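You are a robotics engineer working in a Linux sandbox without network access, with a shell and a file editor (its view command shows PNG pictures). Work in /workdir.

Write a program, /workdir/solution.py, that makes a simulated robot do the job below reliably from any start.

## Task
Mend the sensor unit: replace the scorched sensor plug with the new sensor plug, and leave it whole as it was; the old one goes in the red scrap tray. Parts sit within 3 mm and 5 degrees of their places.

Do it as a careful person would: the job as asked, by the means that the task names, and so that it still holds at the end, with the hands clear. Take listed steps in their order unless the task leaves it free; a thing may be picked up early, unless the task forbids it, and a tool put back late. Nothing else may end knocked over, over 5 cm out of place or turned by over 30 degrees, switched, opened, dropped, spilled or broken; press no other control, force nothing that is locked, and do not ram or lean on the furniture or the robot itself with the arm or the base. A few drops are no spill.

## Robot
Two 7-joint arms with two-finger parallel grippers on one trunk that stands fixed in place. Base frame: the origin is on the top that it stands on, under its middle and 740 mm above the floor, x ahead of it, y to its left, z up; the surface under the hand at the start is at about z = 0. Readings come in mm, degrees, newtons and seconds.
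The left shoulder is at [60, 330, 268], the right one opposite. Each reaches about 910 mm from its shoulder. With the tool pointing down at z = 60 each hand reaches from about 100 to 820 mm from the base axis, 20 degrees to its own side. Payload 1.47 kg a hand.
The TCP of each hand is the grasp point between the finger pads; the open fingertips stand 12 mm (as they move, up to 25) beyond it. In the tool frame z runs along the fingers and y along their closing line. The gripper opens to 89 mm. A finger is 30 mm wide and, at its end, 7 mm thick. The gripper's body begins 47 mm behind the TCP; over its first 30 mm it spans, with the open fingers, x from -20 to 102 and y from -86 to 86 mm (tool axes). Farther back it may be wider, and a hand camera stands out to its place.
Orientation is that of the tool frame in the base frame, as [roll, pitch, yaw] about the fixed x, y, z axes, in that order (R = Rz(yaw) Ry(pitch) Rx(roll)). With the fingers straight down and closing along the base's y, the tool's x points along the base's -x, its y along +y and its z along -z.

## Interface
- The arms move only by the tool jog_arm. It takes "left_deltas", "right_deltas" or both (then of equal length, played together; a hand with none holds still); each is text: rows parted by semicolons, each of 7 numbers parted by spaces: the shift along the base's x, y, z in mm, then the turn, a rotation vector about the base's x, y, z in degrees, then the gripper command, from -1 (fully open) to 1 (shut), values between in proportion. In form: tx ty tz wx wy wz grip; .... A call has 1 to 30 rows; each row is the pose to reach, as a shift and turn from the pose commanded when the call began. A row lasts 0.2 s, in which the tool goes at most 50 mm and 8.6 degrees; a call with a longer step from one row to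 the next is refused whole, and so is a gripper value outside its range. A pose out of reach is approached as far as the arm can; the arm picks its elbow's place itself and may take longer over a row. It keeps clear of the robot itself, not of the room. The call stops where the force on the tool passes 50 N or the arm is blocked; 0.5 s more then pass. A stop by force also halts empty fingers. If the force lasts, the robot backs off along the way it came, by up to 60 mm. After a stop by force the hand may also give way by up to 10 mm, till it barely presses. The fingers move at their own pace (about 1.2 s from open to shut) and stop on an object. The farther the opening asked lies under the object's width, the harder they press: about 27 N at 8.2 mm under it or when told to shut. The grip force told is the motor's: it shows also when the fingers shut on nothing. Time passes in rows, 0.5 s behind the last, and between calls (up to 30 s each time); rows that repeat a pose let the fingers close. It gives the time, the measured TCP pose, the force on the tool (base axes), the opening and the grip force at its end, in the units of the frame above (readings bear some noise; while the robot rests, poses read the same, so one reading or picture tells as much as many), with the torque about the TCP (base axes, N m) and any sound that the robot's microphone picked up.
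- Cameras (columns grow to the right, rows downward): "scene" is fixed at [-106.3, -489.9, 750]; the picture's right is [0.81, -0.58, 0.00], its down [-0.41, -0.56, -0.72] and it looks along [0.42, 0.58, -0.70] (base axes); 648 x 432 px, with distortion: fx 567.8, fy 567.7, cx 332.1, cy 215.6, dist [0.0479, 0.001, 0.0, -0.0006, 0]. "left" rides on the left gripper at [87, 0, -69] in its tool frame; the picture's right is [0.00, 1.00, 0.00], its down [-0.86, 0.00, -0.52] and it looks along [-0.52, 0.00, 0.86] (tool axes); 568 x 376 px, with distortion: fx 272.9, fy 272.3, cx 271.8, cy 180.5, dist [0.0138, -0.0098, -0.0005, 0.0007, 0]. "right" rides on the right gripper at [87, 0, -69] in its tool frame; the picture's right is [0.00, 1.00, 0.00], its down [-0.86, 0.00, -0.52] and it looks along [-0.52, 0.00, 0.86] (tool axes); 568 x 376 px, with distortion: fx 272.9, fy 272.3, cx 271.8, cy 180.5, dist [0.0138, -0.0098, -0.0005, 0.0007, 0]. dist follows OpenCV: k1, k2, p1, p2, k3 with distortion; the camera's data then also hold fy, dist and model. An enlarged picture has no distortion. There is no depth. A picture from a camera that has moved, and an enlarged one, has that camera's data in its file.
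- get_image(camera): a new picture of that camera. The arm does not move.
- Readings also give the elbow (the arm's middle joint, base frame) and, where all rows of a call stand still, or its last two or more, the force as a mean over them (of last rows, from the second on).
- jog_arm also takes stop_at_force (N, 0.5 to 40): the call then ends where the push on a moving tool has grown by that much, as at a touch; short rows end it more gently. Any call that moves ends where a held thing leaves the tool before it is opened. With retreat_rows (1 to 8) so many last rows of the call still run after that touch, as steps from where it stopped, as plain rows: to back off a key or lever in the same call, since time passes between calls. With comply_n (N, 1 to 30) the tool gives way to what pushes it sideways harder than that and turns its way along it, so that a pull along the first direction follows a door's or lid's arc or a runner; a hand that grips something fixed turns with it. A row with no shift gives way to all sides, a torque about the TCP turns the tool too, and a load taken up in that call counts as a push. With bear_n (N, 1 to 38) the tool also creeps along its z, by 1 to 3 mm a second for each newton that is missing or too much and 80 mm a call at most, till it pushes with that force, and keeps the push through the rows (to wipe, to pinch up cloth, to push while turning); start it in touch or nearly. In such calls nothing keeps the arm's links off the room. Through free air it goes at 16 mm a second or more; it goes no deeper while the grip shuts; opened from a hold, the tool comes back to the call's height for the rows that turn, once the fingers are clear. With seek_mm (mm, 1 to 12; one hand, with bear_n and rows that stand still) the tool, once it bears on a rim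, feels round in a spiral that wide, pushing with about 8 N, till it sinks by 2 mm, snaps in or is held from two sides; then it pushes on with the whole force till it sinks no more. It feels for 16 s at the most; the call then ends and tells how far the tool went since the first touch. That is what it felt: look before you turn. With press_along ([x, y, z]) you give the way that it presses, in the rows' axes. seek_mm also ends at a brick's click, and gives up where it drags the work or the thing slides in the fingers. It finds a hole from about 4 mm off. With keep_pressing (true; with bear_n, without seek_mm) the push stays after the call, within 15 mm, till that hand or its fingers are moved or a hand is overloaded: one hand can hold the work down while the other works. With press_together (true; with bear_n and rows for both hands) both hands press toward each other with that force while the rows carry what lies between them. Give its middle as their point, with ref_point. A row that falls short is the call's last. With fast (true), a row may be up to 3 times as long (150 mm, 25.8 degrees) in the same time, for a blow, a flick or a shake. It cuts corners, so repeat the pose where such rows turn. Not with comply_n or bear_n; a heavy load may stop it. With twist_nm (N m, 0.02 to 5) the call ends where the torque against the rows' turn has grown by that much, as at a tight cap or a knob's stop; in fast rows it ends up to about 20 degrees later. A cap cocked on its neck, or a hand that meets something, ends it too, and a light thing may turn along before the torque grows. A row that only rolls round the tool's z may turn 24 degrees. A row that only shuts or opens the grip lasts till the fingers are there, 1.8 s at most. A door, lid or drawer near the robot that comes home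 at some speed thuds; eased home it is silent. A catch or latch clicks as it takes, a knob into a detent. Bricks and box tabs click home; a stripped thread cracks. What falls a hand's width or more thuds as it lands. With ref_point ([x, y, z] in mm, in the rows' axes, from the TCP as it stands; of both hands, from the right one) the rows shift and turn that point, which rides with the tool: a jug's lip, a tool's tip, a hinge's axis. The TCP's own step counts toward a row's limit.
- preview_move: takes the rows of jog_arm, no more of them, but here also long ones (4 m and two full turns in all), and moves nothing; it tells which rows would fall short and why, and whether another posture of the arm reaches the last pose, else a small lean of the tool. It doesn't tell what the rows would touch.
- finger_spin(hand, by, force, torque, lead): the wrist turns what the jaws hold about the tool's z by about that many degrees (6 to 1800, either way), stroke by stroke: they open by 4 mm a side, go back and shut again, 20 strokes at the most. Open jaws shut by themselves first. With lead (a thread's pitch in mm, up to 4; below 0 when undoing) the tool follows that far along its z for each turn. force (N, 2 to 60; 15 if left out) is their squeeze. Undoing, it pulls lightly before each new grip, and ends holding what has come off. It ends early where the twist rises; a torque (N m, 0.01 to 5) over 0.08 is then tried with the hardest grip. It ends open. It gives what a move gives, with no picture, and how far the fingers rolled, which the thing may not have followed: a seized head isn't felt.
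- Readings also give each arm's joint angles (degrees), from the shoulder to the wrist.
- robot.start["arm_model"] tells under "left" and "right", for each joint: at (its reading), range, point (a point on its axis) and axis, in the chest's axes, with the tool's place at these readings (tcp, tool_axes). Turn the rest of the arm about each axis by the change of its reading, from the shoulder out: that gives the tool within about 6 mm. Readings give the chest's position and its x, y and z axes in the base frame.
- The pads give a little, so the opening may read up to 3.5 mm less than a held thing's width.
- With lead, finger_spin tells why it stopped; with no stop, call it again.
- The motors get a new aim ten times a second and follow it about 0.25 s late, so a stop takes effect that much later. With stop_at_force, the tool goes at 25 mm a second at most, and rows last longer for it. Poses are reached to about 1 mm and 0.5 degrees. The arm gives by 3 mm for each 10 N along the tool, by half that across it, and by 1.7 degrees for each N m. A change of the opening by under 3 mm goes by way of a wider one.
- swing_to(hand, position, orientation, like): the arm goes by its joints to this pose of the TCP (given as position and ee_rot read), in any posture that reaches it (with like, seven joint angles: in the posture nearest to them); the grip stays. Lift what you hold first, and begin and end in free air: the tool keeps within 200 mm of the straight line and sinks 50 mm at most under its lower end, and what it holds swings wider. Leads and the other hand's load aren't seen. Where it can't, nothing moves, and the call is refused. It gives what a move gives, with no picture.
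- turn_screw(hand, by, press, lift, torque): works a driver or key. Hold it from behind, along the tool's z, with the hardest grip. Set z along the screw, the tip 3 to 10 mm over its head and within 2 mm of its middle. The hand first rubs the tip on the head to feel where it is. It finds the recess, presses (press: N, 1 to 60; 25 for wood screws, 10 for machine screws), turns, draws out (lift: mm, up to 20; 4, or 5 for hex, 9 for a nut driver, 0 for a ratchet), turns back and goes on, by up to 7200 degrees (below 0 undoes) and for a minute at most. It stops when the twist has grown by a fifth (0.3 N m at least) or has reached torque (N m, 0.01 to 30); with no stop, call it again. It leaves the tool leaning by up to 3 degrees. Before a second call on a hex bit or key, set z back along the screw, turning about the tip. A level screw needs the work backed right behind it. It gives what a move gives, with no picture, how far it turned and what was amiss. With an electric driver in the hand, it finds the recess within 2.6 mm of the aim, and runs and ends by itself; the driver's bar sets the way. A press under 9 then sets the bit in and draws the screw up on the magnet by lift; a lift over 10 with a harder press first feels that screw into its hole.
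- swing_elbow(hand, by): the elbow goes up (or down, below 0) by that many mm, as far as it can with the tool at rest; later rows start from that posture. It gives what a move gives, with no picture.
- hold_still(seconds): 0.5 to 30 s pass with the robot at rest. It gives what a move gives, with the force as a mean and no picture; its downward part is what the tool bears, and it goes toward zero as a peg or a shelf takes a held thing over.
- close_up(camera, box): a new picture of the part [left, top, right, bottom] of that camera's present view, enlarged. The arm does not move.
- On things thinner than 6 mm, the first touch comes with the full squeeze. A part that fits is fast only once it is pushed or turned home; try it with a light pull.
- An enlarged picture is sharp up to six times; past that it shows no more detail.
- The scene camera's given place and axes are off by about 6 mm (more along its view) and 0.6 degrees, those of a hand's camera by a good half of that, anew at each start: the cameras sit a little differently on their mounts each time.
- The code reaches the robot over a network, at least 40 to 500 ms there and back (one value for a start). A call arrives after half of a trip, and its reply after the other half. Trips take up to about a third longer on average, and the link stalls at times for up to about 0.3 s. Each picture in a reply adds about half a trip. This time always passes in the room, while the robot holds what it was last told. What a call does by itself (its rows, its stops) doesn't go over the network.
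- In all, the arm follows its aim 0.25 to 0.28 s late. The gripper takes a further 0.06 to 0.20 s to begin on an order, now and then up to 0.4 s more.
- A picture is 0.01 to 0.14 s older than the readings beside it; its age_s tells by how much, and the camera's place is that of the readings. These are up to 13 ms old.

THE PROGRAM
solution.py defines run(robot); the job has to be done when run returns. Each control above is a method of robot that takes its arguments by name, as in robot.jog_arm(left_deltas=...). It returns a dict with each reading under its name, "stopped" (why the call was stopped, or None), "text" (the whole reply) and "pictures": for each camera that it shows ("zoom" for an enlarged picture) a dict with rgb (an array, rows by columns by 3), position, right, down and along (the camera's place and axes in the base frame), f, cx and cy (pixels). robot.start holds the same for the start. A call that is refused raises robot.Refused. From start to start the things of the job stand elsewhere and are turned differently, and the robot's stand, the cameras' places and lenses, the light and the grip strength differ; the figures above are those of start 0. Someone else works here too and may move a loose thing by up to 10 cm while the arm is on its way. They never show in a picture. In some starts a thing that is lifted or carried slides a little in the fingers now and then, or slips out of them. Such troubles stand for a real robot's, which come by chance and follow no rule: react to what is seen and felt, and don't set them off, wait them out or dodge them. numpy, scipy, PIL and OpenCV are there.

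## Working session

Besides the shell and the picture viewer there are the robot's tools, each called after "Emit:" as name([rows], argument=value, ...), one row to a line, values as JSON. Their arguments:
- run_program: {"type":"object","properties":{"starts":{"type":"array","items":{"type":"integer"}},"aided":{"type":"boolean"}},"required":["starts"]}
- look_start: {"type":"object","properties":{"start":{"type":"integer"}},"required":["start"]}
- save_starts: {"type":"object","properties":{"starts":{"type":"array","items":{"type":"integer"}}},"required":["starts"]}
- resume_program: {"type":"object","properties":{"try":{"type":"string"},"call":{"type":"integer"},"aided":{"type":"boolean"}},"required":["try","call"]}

Start 0 reads:
t: 0.0
left_position: [436.9, 152.2, 299.7]
left_ee_rot: [180.0, 0.0, -180.0]
left_force: [-0.5, -0.2, 0.8]
left_moment: [0.0, 0.01, 0.0]
left_grip_width: 88.8
left_grip_force: 0.1
left_joint angles: [40.1, -12.3, -13.4, 117.8, -2.9, 74.2, -152.1]
left_elbow: [57.3, 348.5, 564.1]
right_position: [402.7, -227.8, 294.9]
right_ee_rot: [180.0, 0.0, 180.0]
right_force: [-1.0, 0.3, 0.1]
right_moment: [-0.01, -0.01, 0.03]
right_grip_width: 89.1
right_grip_force: 0.0
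right_joint angles: [77.2, -37.9, -46.1, 127.5, -26.6, 81.9, -138.0]
right_elbow: [65.9, -483.4, 520.9]
chest position: [0.1, 0.0, 268.1]
chest axes: [[1.0, 0.0004, 0.0], [-0.0004, 1.0, 0.0], [0.0, 0.0, 1.0]]
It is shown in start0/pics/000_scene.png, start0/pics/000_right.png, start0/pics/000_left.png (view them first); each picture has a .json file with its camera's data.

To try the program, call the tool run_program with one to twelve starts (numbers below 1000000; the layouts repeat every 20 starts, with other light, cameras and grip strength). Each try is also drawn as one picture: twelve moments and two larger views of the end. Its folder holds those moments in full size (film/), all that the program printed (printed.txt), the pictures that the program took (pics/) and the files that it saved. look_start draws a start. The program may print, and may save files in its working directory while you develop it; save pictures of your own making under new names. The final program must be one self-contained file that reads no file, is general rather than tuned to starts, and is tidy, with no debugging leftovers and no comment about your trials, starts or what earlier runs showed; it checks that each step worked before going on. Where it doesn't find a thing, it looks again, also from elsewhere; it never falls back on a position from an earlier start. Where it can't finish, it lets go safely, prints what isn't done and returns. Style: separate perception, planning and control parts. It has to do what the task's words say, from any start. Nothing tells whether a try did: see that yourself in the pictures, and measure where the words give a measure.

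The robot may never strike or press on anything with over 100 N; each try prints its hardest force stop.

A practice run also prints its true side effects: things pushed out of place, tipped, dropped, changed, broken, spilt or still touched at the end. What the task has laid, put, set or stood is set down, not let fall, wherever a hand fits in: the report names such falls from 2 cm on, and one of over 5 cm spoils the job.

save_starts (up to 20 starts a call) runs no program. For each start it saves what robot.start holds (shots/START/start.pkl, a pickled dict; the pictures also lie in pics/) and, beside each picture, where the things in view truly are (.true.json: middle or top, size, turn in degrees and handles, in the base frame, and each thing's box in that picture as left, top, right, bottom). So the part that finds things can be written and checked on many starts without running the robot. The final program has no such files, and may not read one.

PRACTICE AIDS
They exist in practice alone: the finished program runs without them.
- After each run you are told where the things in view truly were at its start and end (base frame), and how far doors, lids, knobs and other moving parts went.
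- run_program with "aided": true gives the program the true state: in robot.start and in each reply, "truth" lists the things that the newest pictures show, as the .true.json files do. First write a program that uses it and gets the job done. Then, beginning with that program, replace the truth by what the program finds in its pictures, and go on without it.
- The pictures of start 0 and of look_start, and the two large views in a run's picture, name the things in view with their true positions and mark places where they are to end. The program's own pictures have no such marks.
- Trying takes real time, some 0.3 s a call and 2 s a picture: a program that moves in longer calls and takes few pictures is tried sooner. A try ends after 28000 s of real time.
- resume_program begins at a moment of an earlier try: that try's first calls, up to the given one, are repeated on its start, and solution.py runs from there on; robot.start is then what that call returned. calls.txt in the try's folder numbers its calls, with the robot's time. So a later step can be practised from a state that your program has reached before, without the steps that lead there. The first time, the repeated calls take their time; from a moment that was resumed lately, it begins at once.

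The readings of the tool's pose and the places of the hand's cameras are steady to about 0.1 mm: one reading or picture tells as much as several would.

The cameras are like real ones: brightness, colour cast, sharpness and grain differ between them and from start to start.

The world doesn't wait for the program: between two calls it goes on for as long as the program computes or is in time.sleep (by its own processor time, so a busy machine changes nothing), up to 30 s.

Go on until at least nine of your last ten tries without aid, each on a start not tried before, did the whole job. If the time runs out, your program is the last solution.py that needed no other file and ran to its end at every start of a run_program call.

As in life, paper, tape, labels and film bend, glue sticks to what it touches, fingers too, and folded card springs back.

```bash
cd /workdir; ls -laR . | head -50; cat start0/pics/*.json; nproc; free -g; python3 --version
```

```text
.:
total 16
drwxr-xr-x  4 agent agent 4096 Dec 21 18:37 .
drwxr-xr-x 22 root  root  4096 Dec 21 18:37 ..
drwxr-xr-x  2 agent agent 4096 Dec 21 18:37 pics
drwxr-xr-x  3 agent agent 4096 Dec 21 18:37 start0

./pics:
total 8
drwxr-xr-x 2 agent agent 4096 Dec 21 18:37 .
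drwxr-xr-x 4 agent agent 4096 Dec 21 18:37 ..

./start0:
total 12
drwxr-xr-x 3 agent agent 4096 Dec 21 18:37 .
drwxr-xr-x 4 agent agent 4096 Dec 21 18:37 ..
drwxr-xr-x 2 agent agent 4096 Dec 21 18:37 pics

./start0/pics:
total 860
drwxr-xr-x 2 agent agent   4096 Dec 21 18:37 .
drwxr-xr-x 3 agent agent   4096 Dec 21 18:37 ..
-rw-r--r-- 1 agent agent    271 Jan  1  1970 000_left.json
-rw-r--r-- 1 agent agent 235645 Jan  1  1970 000_left.png
-rw-r--r-- 1 agent agent    272 Jan  1  1970 000_right.json
-rw-r--r-- 1 agent agent 263168 Jan  1  1970 000_right.png
-rw-r--r-- 1 agent agent    270 Jan  1  1970 000_scene.json
-rw-r--r-- 1 agent agent 352831 Jan  1  1970 000_scene.png
{"position": [350.5, 151.8, 369.6], "right": [-0.0011, 1.0, 0.0007], "down": [0.8559, 0.0006, 0.5171], "along": [0.5171, 0.0012, -0.8559], "f": 272.9, "cx": 271.8, "cy": 180.5, "fy": 272.3, "dist": [0.0138, -0.0098, -0.0005, 0.0007, 0], "model": "radial", "age_s": 0.031}{"position": [314.2, -227.7, 363.7], "right": [-0.0008, 1.0, 0.0003], "down": [0.8554, 0.0006, 0.5179], "along": [0.5179, 0.0006, -0.8554], "f": 272.9, "cx": 271.8, "cy": 180.5, "fy": 272.3, "dist": [0.0138, -0.0098, -0.0005, 0.0007, 0], "model": "radial", "age_s": 0.026}{"position": [-106.3, -489.9, 750.0], "right": [0.8112, -0.5847, 0.0], "down": [-0.4064, -0.5638, -0.719], "along": [0.4204, 0.5832, -0.6951], "f": 567.8, "cx": 332.1, "cy": 215.6, "fy": 567.7, "dist": [0.0479, 0.001, 0.0, -0.0006, 0], "model": "radial", "age_s": 0.027}2
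               total        used        free      shared  buff/cache   available
Mem:               3           0           3           0           0           3
Swap:              0           0           0
Python 3.13.15
```

View /workdir/start0/pics/000_scene.png

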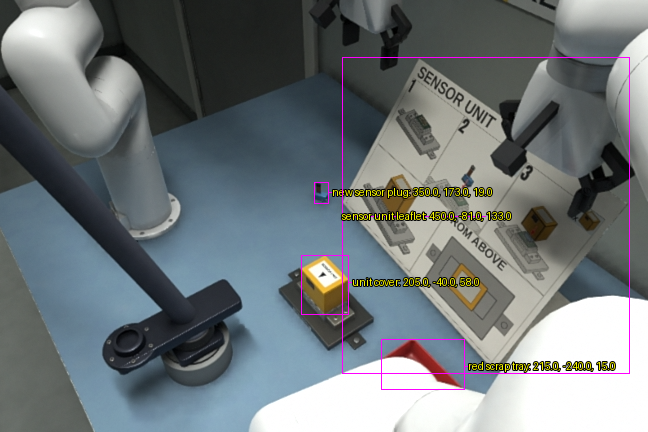

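View /workdir/start0/pics/000_right.png

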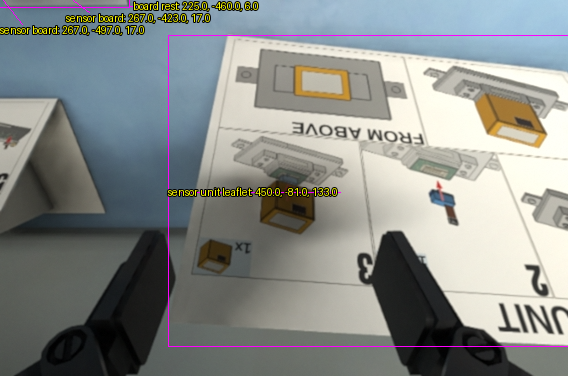

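View /workdir/start0/pics/000_left.png

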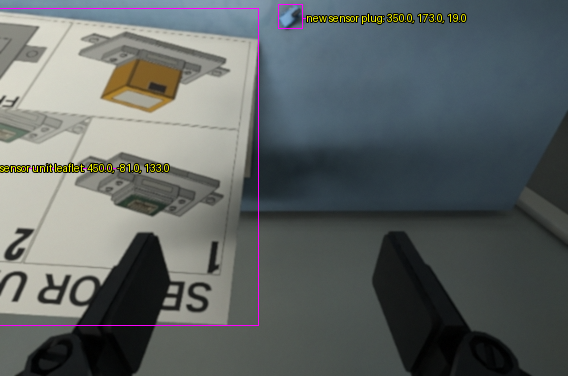

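Emit:
save_starts(starts=[0,1,2,3,4,5,6,7,8,9,10,11,12,13,14,15,16,17,18,19])

```text
shots/0: start.pkl, pics/000_scene.true.json, pics/000_right.true.json, pics/000_left.true.json
shots/1: start.pkl, pics/000_scene.true.json, pics/000_right.true.json, pics/000_left.true.json
shots/2: start.pkl, pics/000_scene.true.json, pics/000_right.true.json, pics/000_left.true.json
shots/3: start.pkl, pics/000_scene.true.json, pics/000_right.true.json, pics/000_left.true.json
shots/4: start.pkl, pics/000_scene.true.json, pics/000_right.true.json, pics/000_left.true.json
shots/5: start.pkl, pics/000_scene.true.json, pics/000_right.true.json, pics/000_left.true.json
shots/6: start.pkl, pics/000_scene.true.json, pics/000_right.true.json, pics/000_left.true.json
shots/7: start.pkl, pics/000_scene.true.json, pics/000_right.true.json, pics/000_left.true.json
shots/8: start.pkl, pics/000_scene.true.json, pics/000_right.true.json, pics/000_left.true.json
shots/9: start.pkl, pics/000_scene.true.json, pics/000_right.true.json, pics/000_left.true.json
shots/10: start.pkl, pics/000_scene.true.json, pics/000_right.true.json, pics/000_left.true.json
shots/11: start.pkl, pics/000_scene.true.json, pics/000_right.true.json, pics/000_left.true.json
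shots/12: start.pkl, pics/000_scene.true.json, pics/000_right.true.json, pics/000_left.true.json
shots/13: start.pkl, pics/000_scene.true.json, pics/000_right.true.json, pics/000_left.true.json
shots/14: start.pkl, pics/000_scene.true.json, pics/000_right.true.json, pics/000_left.true.json
shots/15: start.pkl, pics/000_scene.true.json, pics/000_right.true.json, pics/000_left.true.json
shots/16: start.pkl, pics/000_scene.true.json, pics/000_right.true.json, pics/000_left.true.json
shots/17: start.pkl, pics/000_scene.true.json, pics/000_right.true.json, pics/000_left.true.json
shots/18: start.pkl, pics/000_scene.true.json, pics/000_right.true.json, pics/000_left.true.json
shots/19: start.pkl, pics/000_scene.true.json, pics/000_right.true.json, pics/000_left.true.json
```

Emit:
look_start(start=1)

```text
t: 0.0
left_position: [372.2, 122.1, 350.9]
left_ee_rot: [180.0, 0.0, 180.0]
left_force: [0.4, -0.8, -0.4]
left_moment: [0.01, -0.01, 0.01]
left_grip_width: 88.8
left_grip_force: 0.0
left_joint angles: [60.8, -21.7, -21.7, 116.5, -7.9, 83.8, -138.6]
left_elbow: [47.2, 393.4, 561.8]
right_position: [473.6, -345.8, 289.8]
right_ee_rot: [180.0, 0.0, 180.0]
right_force: [-1.0, -0.1, 0.2]
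right_moment: [-0.01, -0.01, 0.0]
right_grip_width: 89.1
right_grip_force: 0.0
right_joint angles: [68.7, -28.2, -58.6, 118.8, -24.4, 77.9, -161.2]
right_elbow: [58.7, -452.1, 539.8]
chest position: [0.0, -0.1, 267.9]
chest axes: [[1.0, 0.0004, 0.0], [-0.0004, 1.0, 0.0], [0.0, 0.0, 1.0]]
pictures: runs/002_start1/pics/000_scene.png, runs/002_start1/pics/000_right.png, runs/002_start1/pics/000_left.png
```

```bash
cd /workdir; for i in 0 1; do echo == $i; for c in scene right left; do echo $c; cat shots/$i/pics/000_$c.true.json; echo; done; done; python3 -c "
import pickle
d=pickle.load(open('shots/0/start.pkl','rb'))
for k,v in d.items():
    if k=='pictures':
        for c,p in v.items(): print(c,{a:(b if a!='rgb' else b.shape) for a,b in p.items()})
    else: print(k,repr(v))
"; pip list 2>/dev/null
```

```text
== 0
scene
{"time_s": 0.0, "things": [{"name": "new sensor plug", "centre": [350.0, 173.0, 19.0], "size": [24.0, 14.0, 38.0], "yaw": -55.0, "tilt": 0, "foot_top_z": [0.0, 38.0], "box": [314, 182, 328, 203]}, {"name": "unit cover", "centre": [205.0, -40.0, 58.0], "size": [60.0, 46.0, 52.0], "yaw": -90.0, "tilt": 0, "foot_top_z": [32.0, 84.0], "box": [301, 255, 348, 314]}, {"name": "sensor unit leaflet", "centre": [450.0, -81.0, 133.0], "size": [420.0, 193.0, 265.0], "yaw": -96.0, "tilt": 0, "foot_top_z": [0.0, 265.0], "box": [342, 57, 629, 373]}, {"name": "red scrap tray", "centre": [215.0, -240.0, 15.0], "size": [120.0, 100.0, 30.0], "yaw": -90.0, "tilt": 0, "foot_top_z": [0.0, 30.0], "box": [381, 339, 464, 389]}, {"name": "sensor board", "centre": [267.0, -423.0, 17.0], "size": [44.0, 54.0, 11.0], "yaw": -91.0, "tilt": 0, "foot_top_z": [12.0, 23.0]}, {"name": "sensor board", "centre": [267.0, -497.0, 17.0], "size": [44.0, 54.0, 11.0], "yaw": -87.0, "tilt": 0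, "foot_top_z": [12.0, 23.0]}, {"name": "board rest", "centre": [225.0, -460.0, 6.0], "size": [140.0, 160.0, 12.0], "yaw": -90.0, "tilt": 0, "foot_top_z": [0.0, 12.0]}]}
right
{"time_s": 0.0, "things": [{"name": "new sensor plug", "centre": [350.0, 173.0, 19.0], "size": [24.0, 14.0, 38.0], "yaw": -55.0, "tilt": 0, "foot_top_z": [0.0, 38.0]}, {"name": "unit cover", "centre": [205.0, -40.0, 58.0], "size": [60.0, 46.0, 52.0], "yaw": -90.0, "tilt": 0, "foot_top_z": [32.0, 84.0]}, {"name": "sensor unit leaflet", "centre": [450.0, -81.0, 133.0], "size": [420.0, 193.0, 265.0], "yaw": -96.0, "tilt": 0, "foot_top_z": [0.0, 265.0], "box": [168, 35, 571, 346]}, {"name": "red scrap tray", "centre": [215.0, -240.0, 15.0], "size": [120.0, 100.0, 30.0], "yaw": -90.0, "tilt": 0, "foot_top_z": [0.0, 30.0]}, {"name": "sensor board", "centre": [267.0, -423.0, 17.0], "size": [44.0, 54.0, 11.0], "yaw": -91.0, "tilt": 0, "foot_top_z": [12.0, 23.0], "box": [66, -18, 112, -5]}, {"name": "sensor board", "centre": [267.0, -497.0, 17.0], "size": [44.0, 54.0, 11.0], "yaw": -87.0, "tilt": 0, "foot_top_z": [12.0, 23.0], "box": [-1, -18, 45, -4]}, {"name": "board rest", "centre": [225.0, -460.0, 6.0], "size": [140.0, 160.0, 12.0], "yaw": -90.0, "tilt": 0, "foot_top_z": [0.0, 12.0], "box": [-4, -18, 129, 7]}]}
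left
{"time_s": 0.0, "things": [{"name": "new sensor plug", "centre": [350.0, 173.0, 19.0], "size": [24.0, 14.0, 38.0], "yaw": -55.0, "tilt": 0, "foot_top_z": [0.0, 38.0], "box": [278, 4, 302, 28]}, {"name": "unit cover", "centre": [205.0, -40.0, 58.0], "size": [60.0, 46.0, 52.0], "yaw": -90.0, "tilt": 0, "foot_top_z": [32.0, 84.0]}, {"name": "sensor unit leaflet", "centre": [450.0, -81.0, 133.0], "size": [420.0, 193.0, 265.0], "yaw": -96.0, "tilt": 0, "foot_top_z": [0.0, 265.0], "box": [-26, 8, 258, 325]}, {"name": "red scrap tray", "centre": [215.0, -240.0, 15.0], "size": [120.0, 100.0, 30.0], "yaw": -90.0, "tilt": 0, "foot_top_z": [0.0, 30.0]}, {"name": "sensor board", "centre": [267.0, -423.0, 17.0], "size": [44.0, 54.0, 11.0], "yaw": -91.0, "tilt": 0, "foot_top_z": [12.0, 23.0]}, {"name": "sensor board", "centre": [267.0, -497.0, 17.0], "size": [44.0, 54.0, 11.0], "yaw": -87.0, "tilt": 0, "foot_top_z": [12.0, 23.0]}, {"name": "board rest", "centre": [225.0, -460.0, 6.0], "size": [140.0, 160.0, 12.0], "yaw": -90.0, "tilt": 0, "foot_top_z": [0.0, 12.0]}]}
== 1
scene
{"time_s": 0.0, "things": [{"name": "new sensor plug", "centre": [240.0, -95.0, 19.0], "size": [24.0, 14.0, 38.0], "yaw": -105.0, "tilt": 0, "foot_top_z": [0.0, 38.0], "box": [240, 296, 248, 317]}, {"name": "unit cover", "centre": [305.0, 10.0, 58.0], "size": [60.0, 46.0, 52.0], "yaw": -90.0, "tilt": 0, "foot_top_z": [32.0, 84.0], "box": [235, 255, 264, 287]}, {"name": "red scrap tray", "top": [315.0, -190.0, 3.0], "size": [106.0, 86.0], "yaw": -90.0}, {"name": "sensor board", "centre": [367.0, -373.0, 17.0], "size": [44.0, 54.0, 11.0], "yaw": -91.0, "tilt": 0, "foot_top_z": [12.0, 23.0], "box": [360, 330, 400, 348]}, {"name": "sensor board", "centre": [367.0, -447.0, 17.0], "size": [44.0, 54.0, 11.0], "yaw":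 -87.0, "tilt": 0, "foot_top_z": [12.0, 23.0], "box": [387, 343, 429, 364]}, {"name": "board rest", "centre": [325.0, -410.0, 6.0], "size": [140.0, 160.0, 12.0], "yaw": -90.0, "tilt": 0, "foot_top_z": [0.0, 12.0], "box": [312, 341, 438, 388]}, {"name": "sensor board", "centre": [283.0, -373.0, 17.0], "size": [44.0, 54.0, 11.0], "yaw": -88.0, "tilt": 0, "foot_top_z": [12.0, 23.0], "box": [320, 341, 361, 360]}, {"name": "sensor unit leaflet", "centre": [535.0, -90.0, 133.0], "size": [420.0, 193.0, 265.0], "yaw": -91.0, "tilt": 0, "foot_top_z": [0.0, 265.0], "box": [277, 167, 453, 325]}, {"name": "sensor board", "centre": [283.0, -447.0, 17.0], "size": [44.0, 54.0, 11.0], "yaw": -93.0, "tilt": 0, "foot_top_z": [12.0, 23.0], "box": [346, 355, 391, 377]}, {"name": "red scrap tray", "centre": [315.0, -190.0, 15.0], "size": [120.0, 100.0, 30.0], "yaw": -90.0, "tilt": 0, "foot_top_z": [0.0, 30.0], "box": [264, 295, 336, 334]}, {"name": "carrier leaflet", "centre": [604.0, -670.0, 133.0], "size": [420.0, 193.0, 265.0], "yaw": -90.0, "tilt": 0, "foot_top_z": [0.0, 265.0], "box": [471, 191, 667, 429]}, {"name": "clamp bar", "centre": [420.0, -670.0, 17.0], "size": [290.0, 16.0, 10.0], "yaw": -90.0, "tilt": 0, "foot_top_z": [12.0, 22.0], "box": [463, 357, 650, 441]}, {"name": "bar rest", "centre": [420.0, -670.0, 6.0], "size": [220.0, 36.0, 12.0], "yaw": -90.0, "tilt": 0, "foot_top_z": [0.0, 12.0], "box": [475, 376, 619, 440]}]}
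right
{"time_s": 0.0, "things": [{"name": "new sensor plug", "centre": [240.0, -95.0, 19.0], "size": [24.0, 14.0, 38.0], "yaw": -105.0, "tilt": 0, "foot_top_z": [0.0, 38.0]}, {"name": "unit cover", "centre": [305.0, 10.0, 58.0], "size": [60.0, 46.0, 52.0], "yaw": -90.0, "tilt": 0, "foot_top_z": [32.0, 84.0]}, {"name": "red scrap tray", "top": [315.0, -190.0, 3.0], "size": [106.0, 86.0], "yaw": -90.0}, {"name": "sensor board", "centre": [367.0, -373.0, 17.0], "size": [44.0, 54.0, 11.0], "yaw": -91.0, "tilt": 0, "foot_top_z": [12.0, 23.0], "box": [218, -18, 262, 20]}, {"name": "sensor board", "centre": [367.0, -447.0, 17.0], "size": [44.0, 54.0, 11.0], "yaw": -87.0, "tilt": 0, "foot_top_z": [12.0, 23.0], "box": [145, -18, 195, 21]}, {"name": "board rest", "centre": [325.0, -410.0, 6.0], "size": [140.0, 160.0, 12.0], "yaw": -90.0, "tilt": 0, "foot_top_z": [0.0, 12.0], "box": [138, -18, 273, 32]}, {"name": "sensor board", "centre": [283.0, -373.0, 17.0], "size": [44.0, 54.0, 11.0], "yaw": -88.0, "tilt": 0, "foot_top_z": [12.0, 23.0]}, {"name": "sensor unit leaflet", "centre": [535.0, -90.0, 133.0], "size": [420.0, 193.0, 265.0], "yaw": -91.0, "tilt": 0, "foot_top_z": [0.0, 265.0], "box": [297, 61, 572, 368]}, {"name": "sensor board", "centre": [283.0, -447.0, 17.0], "size": [44.0, 54.0, 11.0], "yaw": -93.0, "tilt": 0, "foot_top_z": [12.0, 23.0]}, {"name": "red scrap tray", "centre": [315.0, -190.0, 15.0], "size": [120.0, 100.0, 30.0], "yaw": -90.0, "tilt": 0, "foot_top_z": [0.0, 30.0], "box": [364, -19, 487, -15]}, {"name": "carrier leaflet", "centre": [604.0, -670.0, 133.0], "size": [420.0, 193.0, 265.0], "yaw": -90.0, "tilt": 0, "foot_top_z": [0.0, 265.0], "box": [-27, 120, 202, 379]}, {"name": "clamp bar", "centre": [420.0, -670.0, 17.0], "size": [290.0, 16.0, 10.0], "yaw":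 -90.0, "tilt": 0, "foot_top_z": [12.0, 22.0], "box": [-27, 39, 110, 56]}, {"name": "bar rest", "centre": [420.0, -670.0, 6.0], "size": [220.0, 36.0, 12.0], "yaw": -90.0, "tilt": 0, "foot_top_z": [0.0, 12.0], "box": [-27, 28, 88, 63]}]}
left
{"time_s": 0.0, "things": [{"name": "new sensor plug", "centre": [240.0, -95.0, 19.0], "size": [24.0, 14.0, 38.0], "yaw": -105.0, "tilt": 0, "foot_top_z": [0.0, 38.0]}, {"name": "unit cover", "centre": [305.0, 10.0, 58.0], "size": [60.0, 46.0, 52.0], "yaw": -90.0, "tilt": 0, "foot_top_z": [32.0, 84.0], "box": [138, 6, 210, 55]}, {"name": "red scrap tray", "top": [315.0, -190.0, 3.0], "size": [106.0, 86.0], "yaw": -90.0}, {"name": "sensor board", "centre": [367.0, -373.0, 17.0], "size": [44.0, 54.0, 11.0], "yaw": -91.0, "tilt": 0, "foot_top_z": [12.0, 23.0]}, {"name": "sensor board", "centre": [367.0, -447.0, 17.0], "size": [44.0, 54.0, 11.0], "yaw": -87.0, "tilt": 0, "foot_top_z": [12.0, 23.0]}, {"name": "board rest", "centre": [325.0, -410.0, 6.0], "size": [140.0, 160.0, 12.0], "yaw": -90.0, "tilt": 0, "foot_top_z": [0.0, 12.0]}, {"name": "sensor board", "centre": [283.0, -373.0, 17.0], "size": [44.0, 54.0, 11.0], "yaw": -88.0, "tilt": 0, "foot_top_z": [12.0, 23.0]}, {"name": "sensor unit leaflet", "centre": [535.0, -90.0, 133.0], "size": [420.0, 193.0, 265.0], "yaw": -91.0, "tilt": 0, "foot_top_z": [0.0, 265.0], "box": [-27, 124, 274, 353]}, {"name": "sensor board", "centre": [283.0, -447.0, 17.0], "size": [44.0, 54.0, 11.0], "yaw": -93.0, "tilt": 0, "foot_top_z": [12.0, 23.0]}, {"name": "red scrap tray", "centre": [315.0, -190.0, 15.0], "size": [120.0, 100.0, 30.0], "yaw": -90.0, "tilt": 0, "foot_top_z": [0.0, 30.0], "box": [-27, -11, 94, 80]}, {"name": "carrier leaflet", "centre": [604.0, -670.0, 133.0], "size": [420.0, 193.0, 265.0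], "yaw": -90.0, "tilt": 0, "foot_top_z": [0.0, 265.0]}, {"name": "clamp bar", "centre": [420.0, -670.0, 17.0], "size": [290.0, 16.0, 10.0], "yaw": -90.0, "tilt": 0, "foot_top_z": [12.0, 22.0]}, {"name": "bar rest", "centre": [420.0, -670.0, 6.0], "size": [220.0, 36.0, 12.0], "yaw": -90.0, "tilt": 0, "foot_top_z": [0.0, 12.0]}]}
stopped None
text 't: 0.0\nleft_position: [436.9, 152.2, 299.7]\nleft_ee_rot: [180.0, 0.0, -180.0]\nleft_force: [-0.5, -0.2, 0.8]\nleft_moment: [0.0, 0.01, 0.0]\nleft_grip_width: 88.8\nleft_grip_force: 0.1\nleft_joint angles: [40.1, -12.3, -13.4, 117.8, -2.9, 74.2, -152.1]\nleft_elbow: [57.3, 348.5, 564.1]\nright_position: [402.7, -227.8, 294.9]\nright_ee_rot: [180.0, 0.0, 180.0]\nright_force: [-1.0, 0.3, 0.1]\nright_moment: [-0.01, -0.01, 0.03]\nright_grip_width: 89.1\nright_grip_force: 0.0\nright_joint angles: [77.2, -37.9, -46.1, 127.5, -26.6, 81.9, -138.0]\nright_elbow: [65.9, -483.4, 520.9]\nchest position: [0.1, 0.0, 268.1]\nchest axes: [[1.0, 0.0004, 0.0], [-0.0004, 1.0, 0.0], [0.0, 0.0, 1.0]]'
t 0.0
left_position [436.9, 152.2, 299.7]
left_ee_rot [180.0, 0.0, -180.0]
left_force [-0.5, -0.2, 0.8]
left_moment [0.0, 0.01, 0.0]
left_grip_width 88.8
left_grip_force 0.1
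left_joint angles [40.1, -12.3, -13.4, 117.8, -2.9, 74.2, -152.1]
left_elbow [57.3, 348.5, 564.1]
right_position [402.7, -227.8, 294.9]
right_ee_rot [180.0, 0.0, 180.0]
right_force [-1.0, 0.3, 0.1]
right_moment [-0.01, -0.01, 0.03]
right_grip_width 89.1
right_grip_force 0.0
right_joint angles [77.2, -37.9, -46.1, 127.5, -26.6, 81.9, -138.0]
right_elbow [65.9, -483.4, 520.9]
chest position [0.1, 0.0, 268.1]
chest axes [[1.0, 0.0004, 0.0], [-0.0004, 1.0, 0.0], [0.0, 0.0, 1.0]]
scene {'position': array([-106.3, -489.9,  750. ]), 'right': array([ 0.8112, -0.5847,  0.    ]), 'down': array([-0.4064, -0.5638, -0.719 ]), 'along': array([ 0.4204,  0.5832, -0.6951]), 'f': 567.8, 'cx': 332.1, 'cy': 215.6, 'fy': 567.7, 'dist': array([ 0.0479,  0.001 ,  0.    , -0.0006,  0.    ]), 'model': 'radial', 'age_s': 0.027, 'rgb': (432, 648, 3)}
right {'position': array([ 314.2, -227.7,  363.7]), 'right': array([-8.e-04,  1.e+00,  3.e-04]), 'down': array([8.554e-01, 6.000e-04, 5.179e-01]), 'along': array([ 5.179e-01,  6.000e-04, -8.554e-01]), 'f': 272.9, 'cx': 271.8, 'cy': 180.5, 'fy': 272.3, 'dist': array([ 0.0138, -0.0098, -0.0005,  0.0007,  0.    ]), 'model': 'radial', 'age_s': 0.026, 'rgb': (376, 568, 3)}
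left {'position': array([350.5, 151.8, 369.6]), 'right': array([-1.1e-03,  1.0e+00,  7.0e-04]), 'down': array([8.559e-01, 6.000e-04, 5.171e-01]), 'along': array([ 0.5171,  0.0012, -0.8559]), 'f': 272.9, 'cx': 271.8, 'cy': 180.5, 'fy': 272.3, 'dist': array([ 0.0138, -0.0098, -0.0005,  0.0007,  0.    ]), 'model': 'radial', 'age_s': 0.031, 'rgb': (376, 568, 3)}
arm_model {'left': {'at': [40.1, -12.34, -13.36, 117.8, -2.94, 74.24, -152.14], 'range': [[-175.0, 175.0], [-116.0, 118.0], [-175.0, 175.0], [-3.0, 181.0], [-175.0, 175.0], [-95.0, 178.0], [-175.0, 175.0]], 'point': [[60.0, 330.0, 0.0], [60.0, 330.0, 0.0], [12.1, 370.3, 286.3], [58.1, 347.5, 297.2], [370.0, 187.3, 278.6], [370.0, 187.3, 278.6], [437.2, 151.8, 181.6]], 'axis': [[0.0, 0.0, -1.0], [0.6442, 0.7649, 0.0], [0.1635, -0.1377, -0.9769], [0.454, 0.8896, -0.0494], [-0.851, 0.4494, 0.2717], [0.467, 0.8843, 0.0], [0.0, 0.0, 1.0]], 'slides': [False, False, False, False, False, False, False], 'tcp': [437.2, 151.8, 31.8], 'tool_axes': [[-1.0, -0.0004, 0.0], [-0.0004, 1.0, 0.0], [0.0, 0.0, -1.0]]}, 'right': {'at': [77.22, -37.94, -46.09, 127.48, -26.64, 81.85, -138.02], 'range': [[-175.0, 175.0], [-116.0, 118.0], [-175.0, 175.0], [-3.0, 181.0], [-175.0, 175.0], [-95.0, 178.0], [-175.0, 175.0]], 'point': [[60.0, -330.0, 0.0], [60.0, -330.0, 0.0], [20.2, -505.7, 231.1], [63.4, -486.1, 253.5], [346.0, -278.6, 273.6], [346.0, -278.6, 273.6], [402.6, -227.9, 176.6]], 'axis': [[0.0, 0.0, 1.0], [-0.9752, 0.2211, 0.0], [-0.136, -0.5996, 0.7886], [-0.5507, 0.7074, 0.443], [0.7362, 0.6618, -0.1415], [-0.6686, 0.7436, -0.001], [0.0008, -0.0006, -1.0]], 'slides': [False, False, False, False, False, False, False], 'tcp': [402.7, -228.0, 26.8], 'tool_axes': [[-1.0, 0.0003, -0.0008], [0.0003, 1.0, -0.0006], [0.0008, -0.0006, -1.0]]}}
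```

```bash
cd /workdir; mkdir -p tmp; python3 -c "
from PIL import Image, ImageDraw
for part in range(4):
    W=Image.new('RGB',(648*2,432*3))
    for j in range(6):
        i=part*6+j
        if i>19: break
        im=Image.open(f'shots/{i}/pics/000_scene.png').convert('RGB'); ImageDraw.Draw(im).text((5,5),str(i),fill=(255,255,0))
        W.paste(im,((j%2)*648,(j//2)*432))
    W.save(f'tmp/scenes{part}.png')
"
```

```text
(no output)
```

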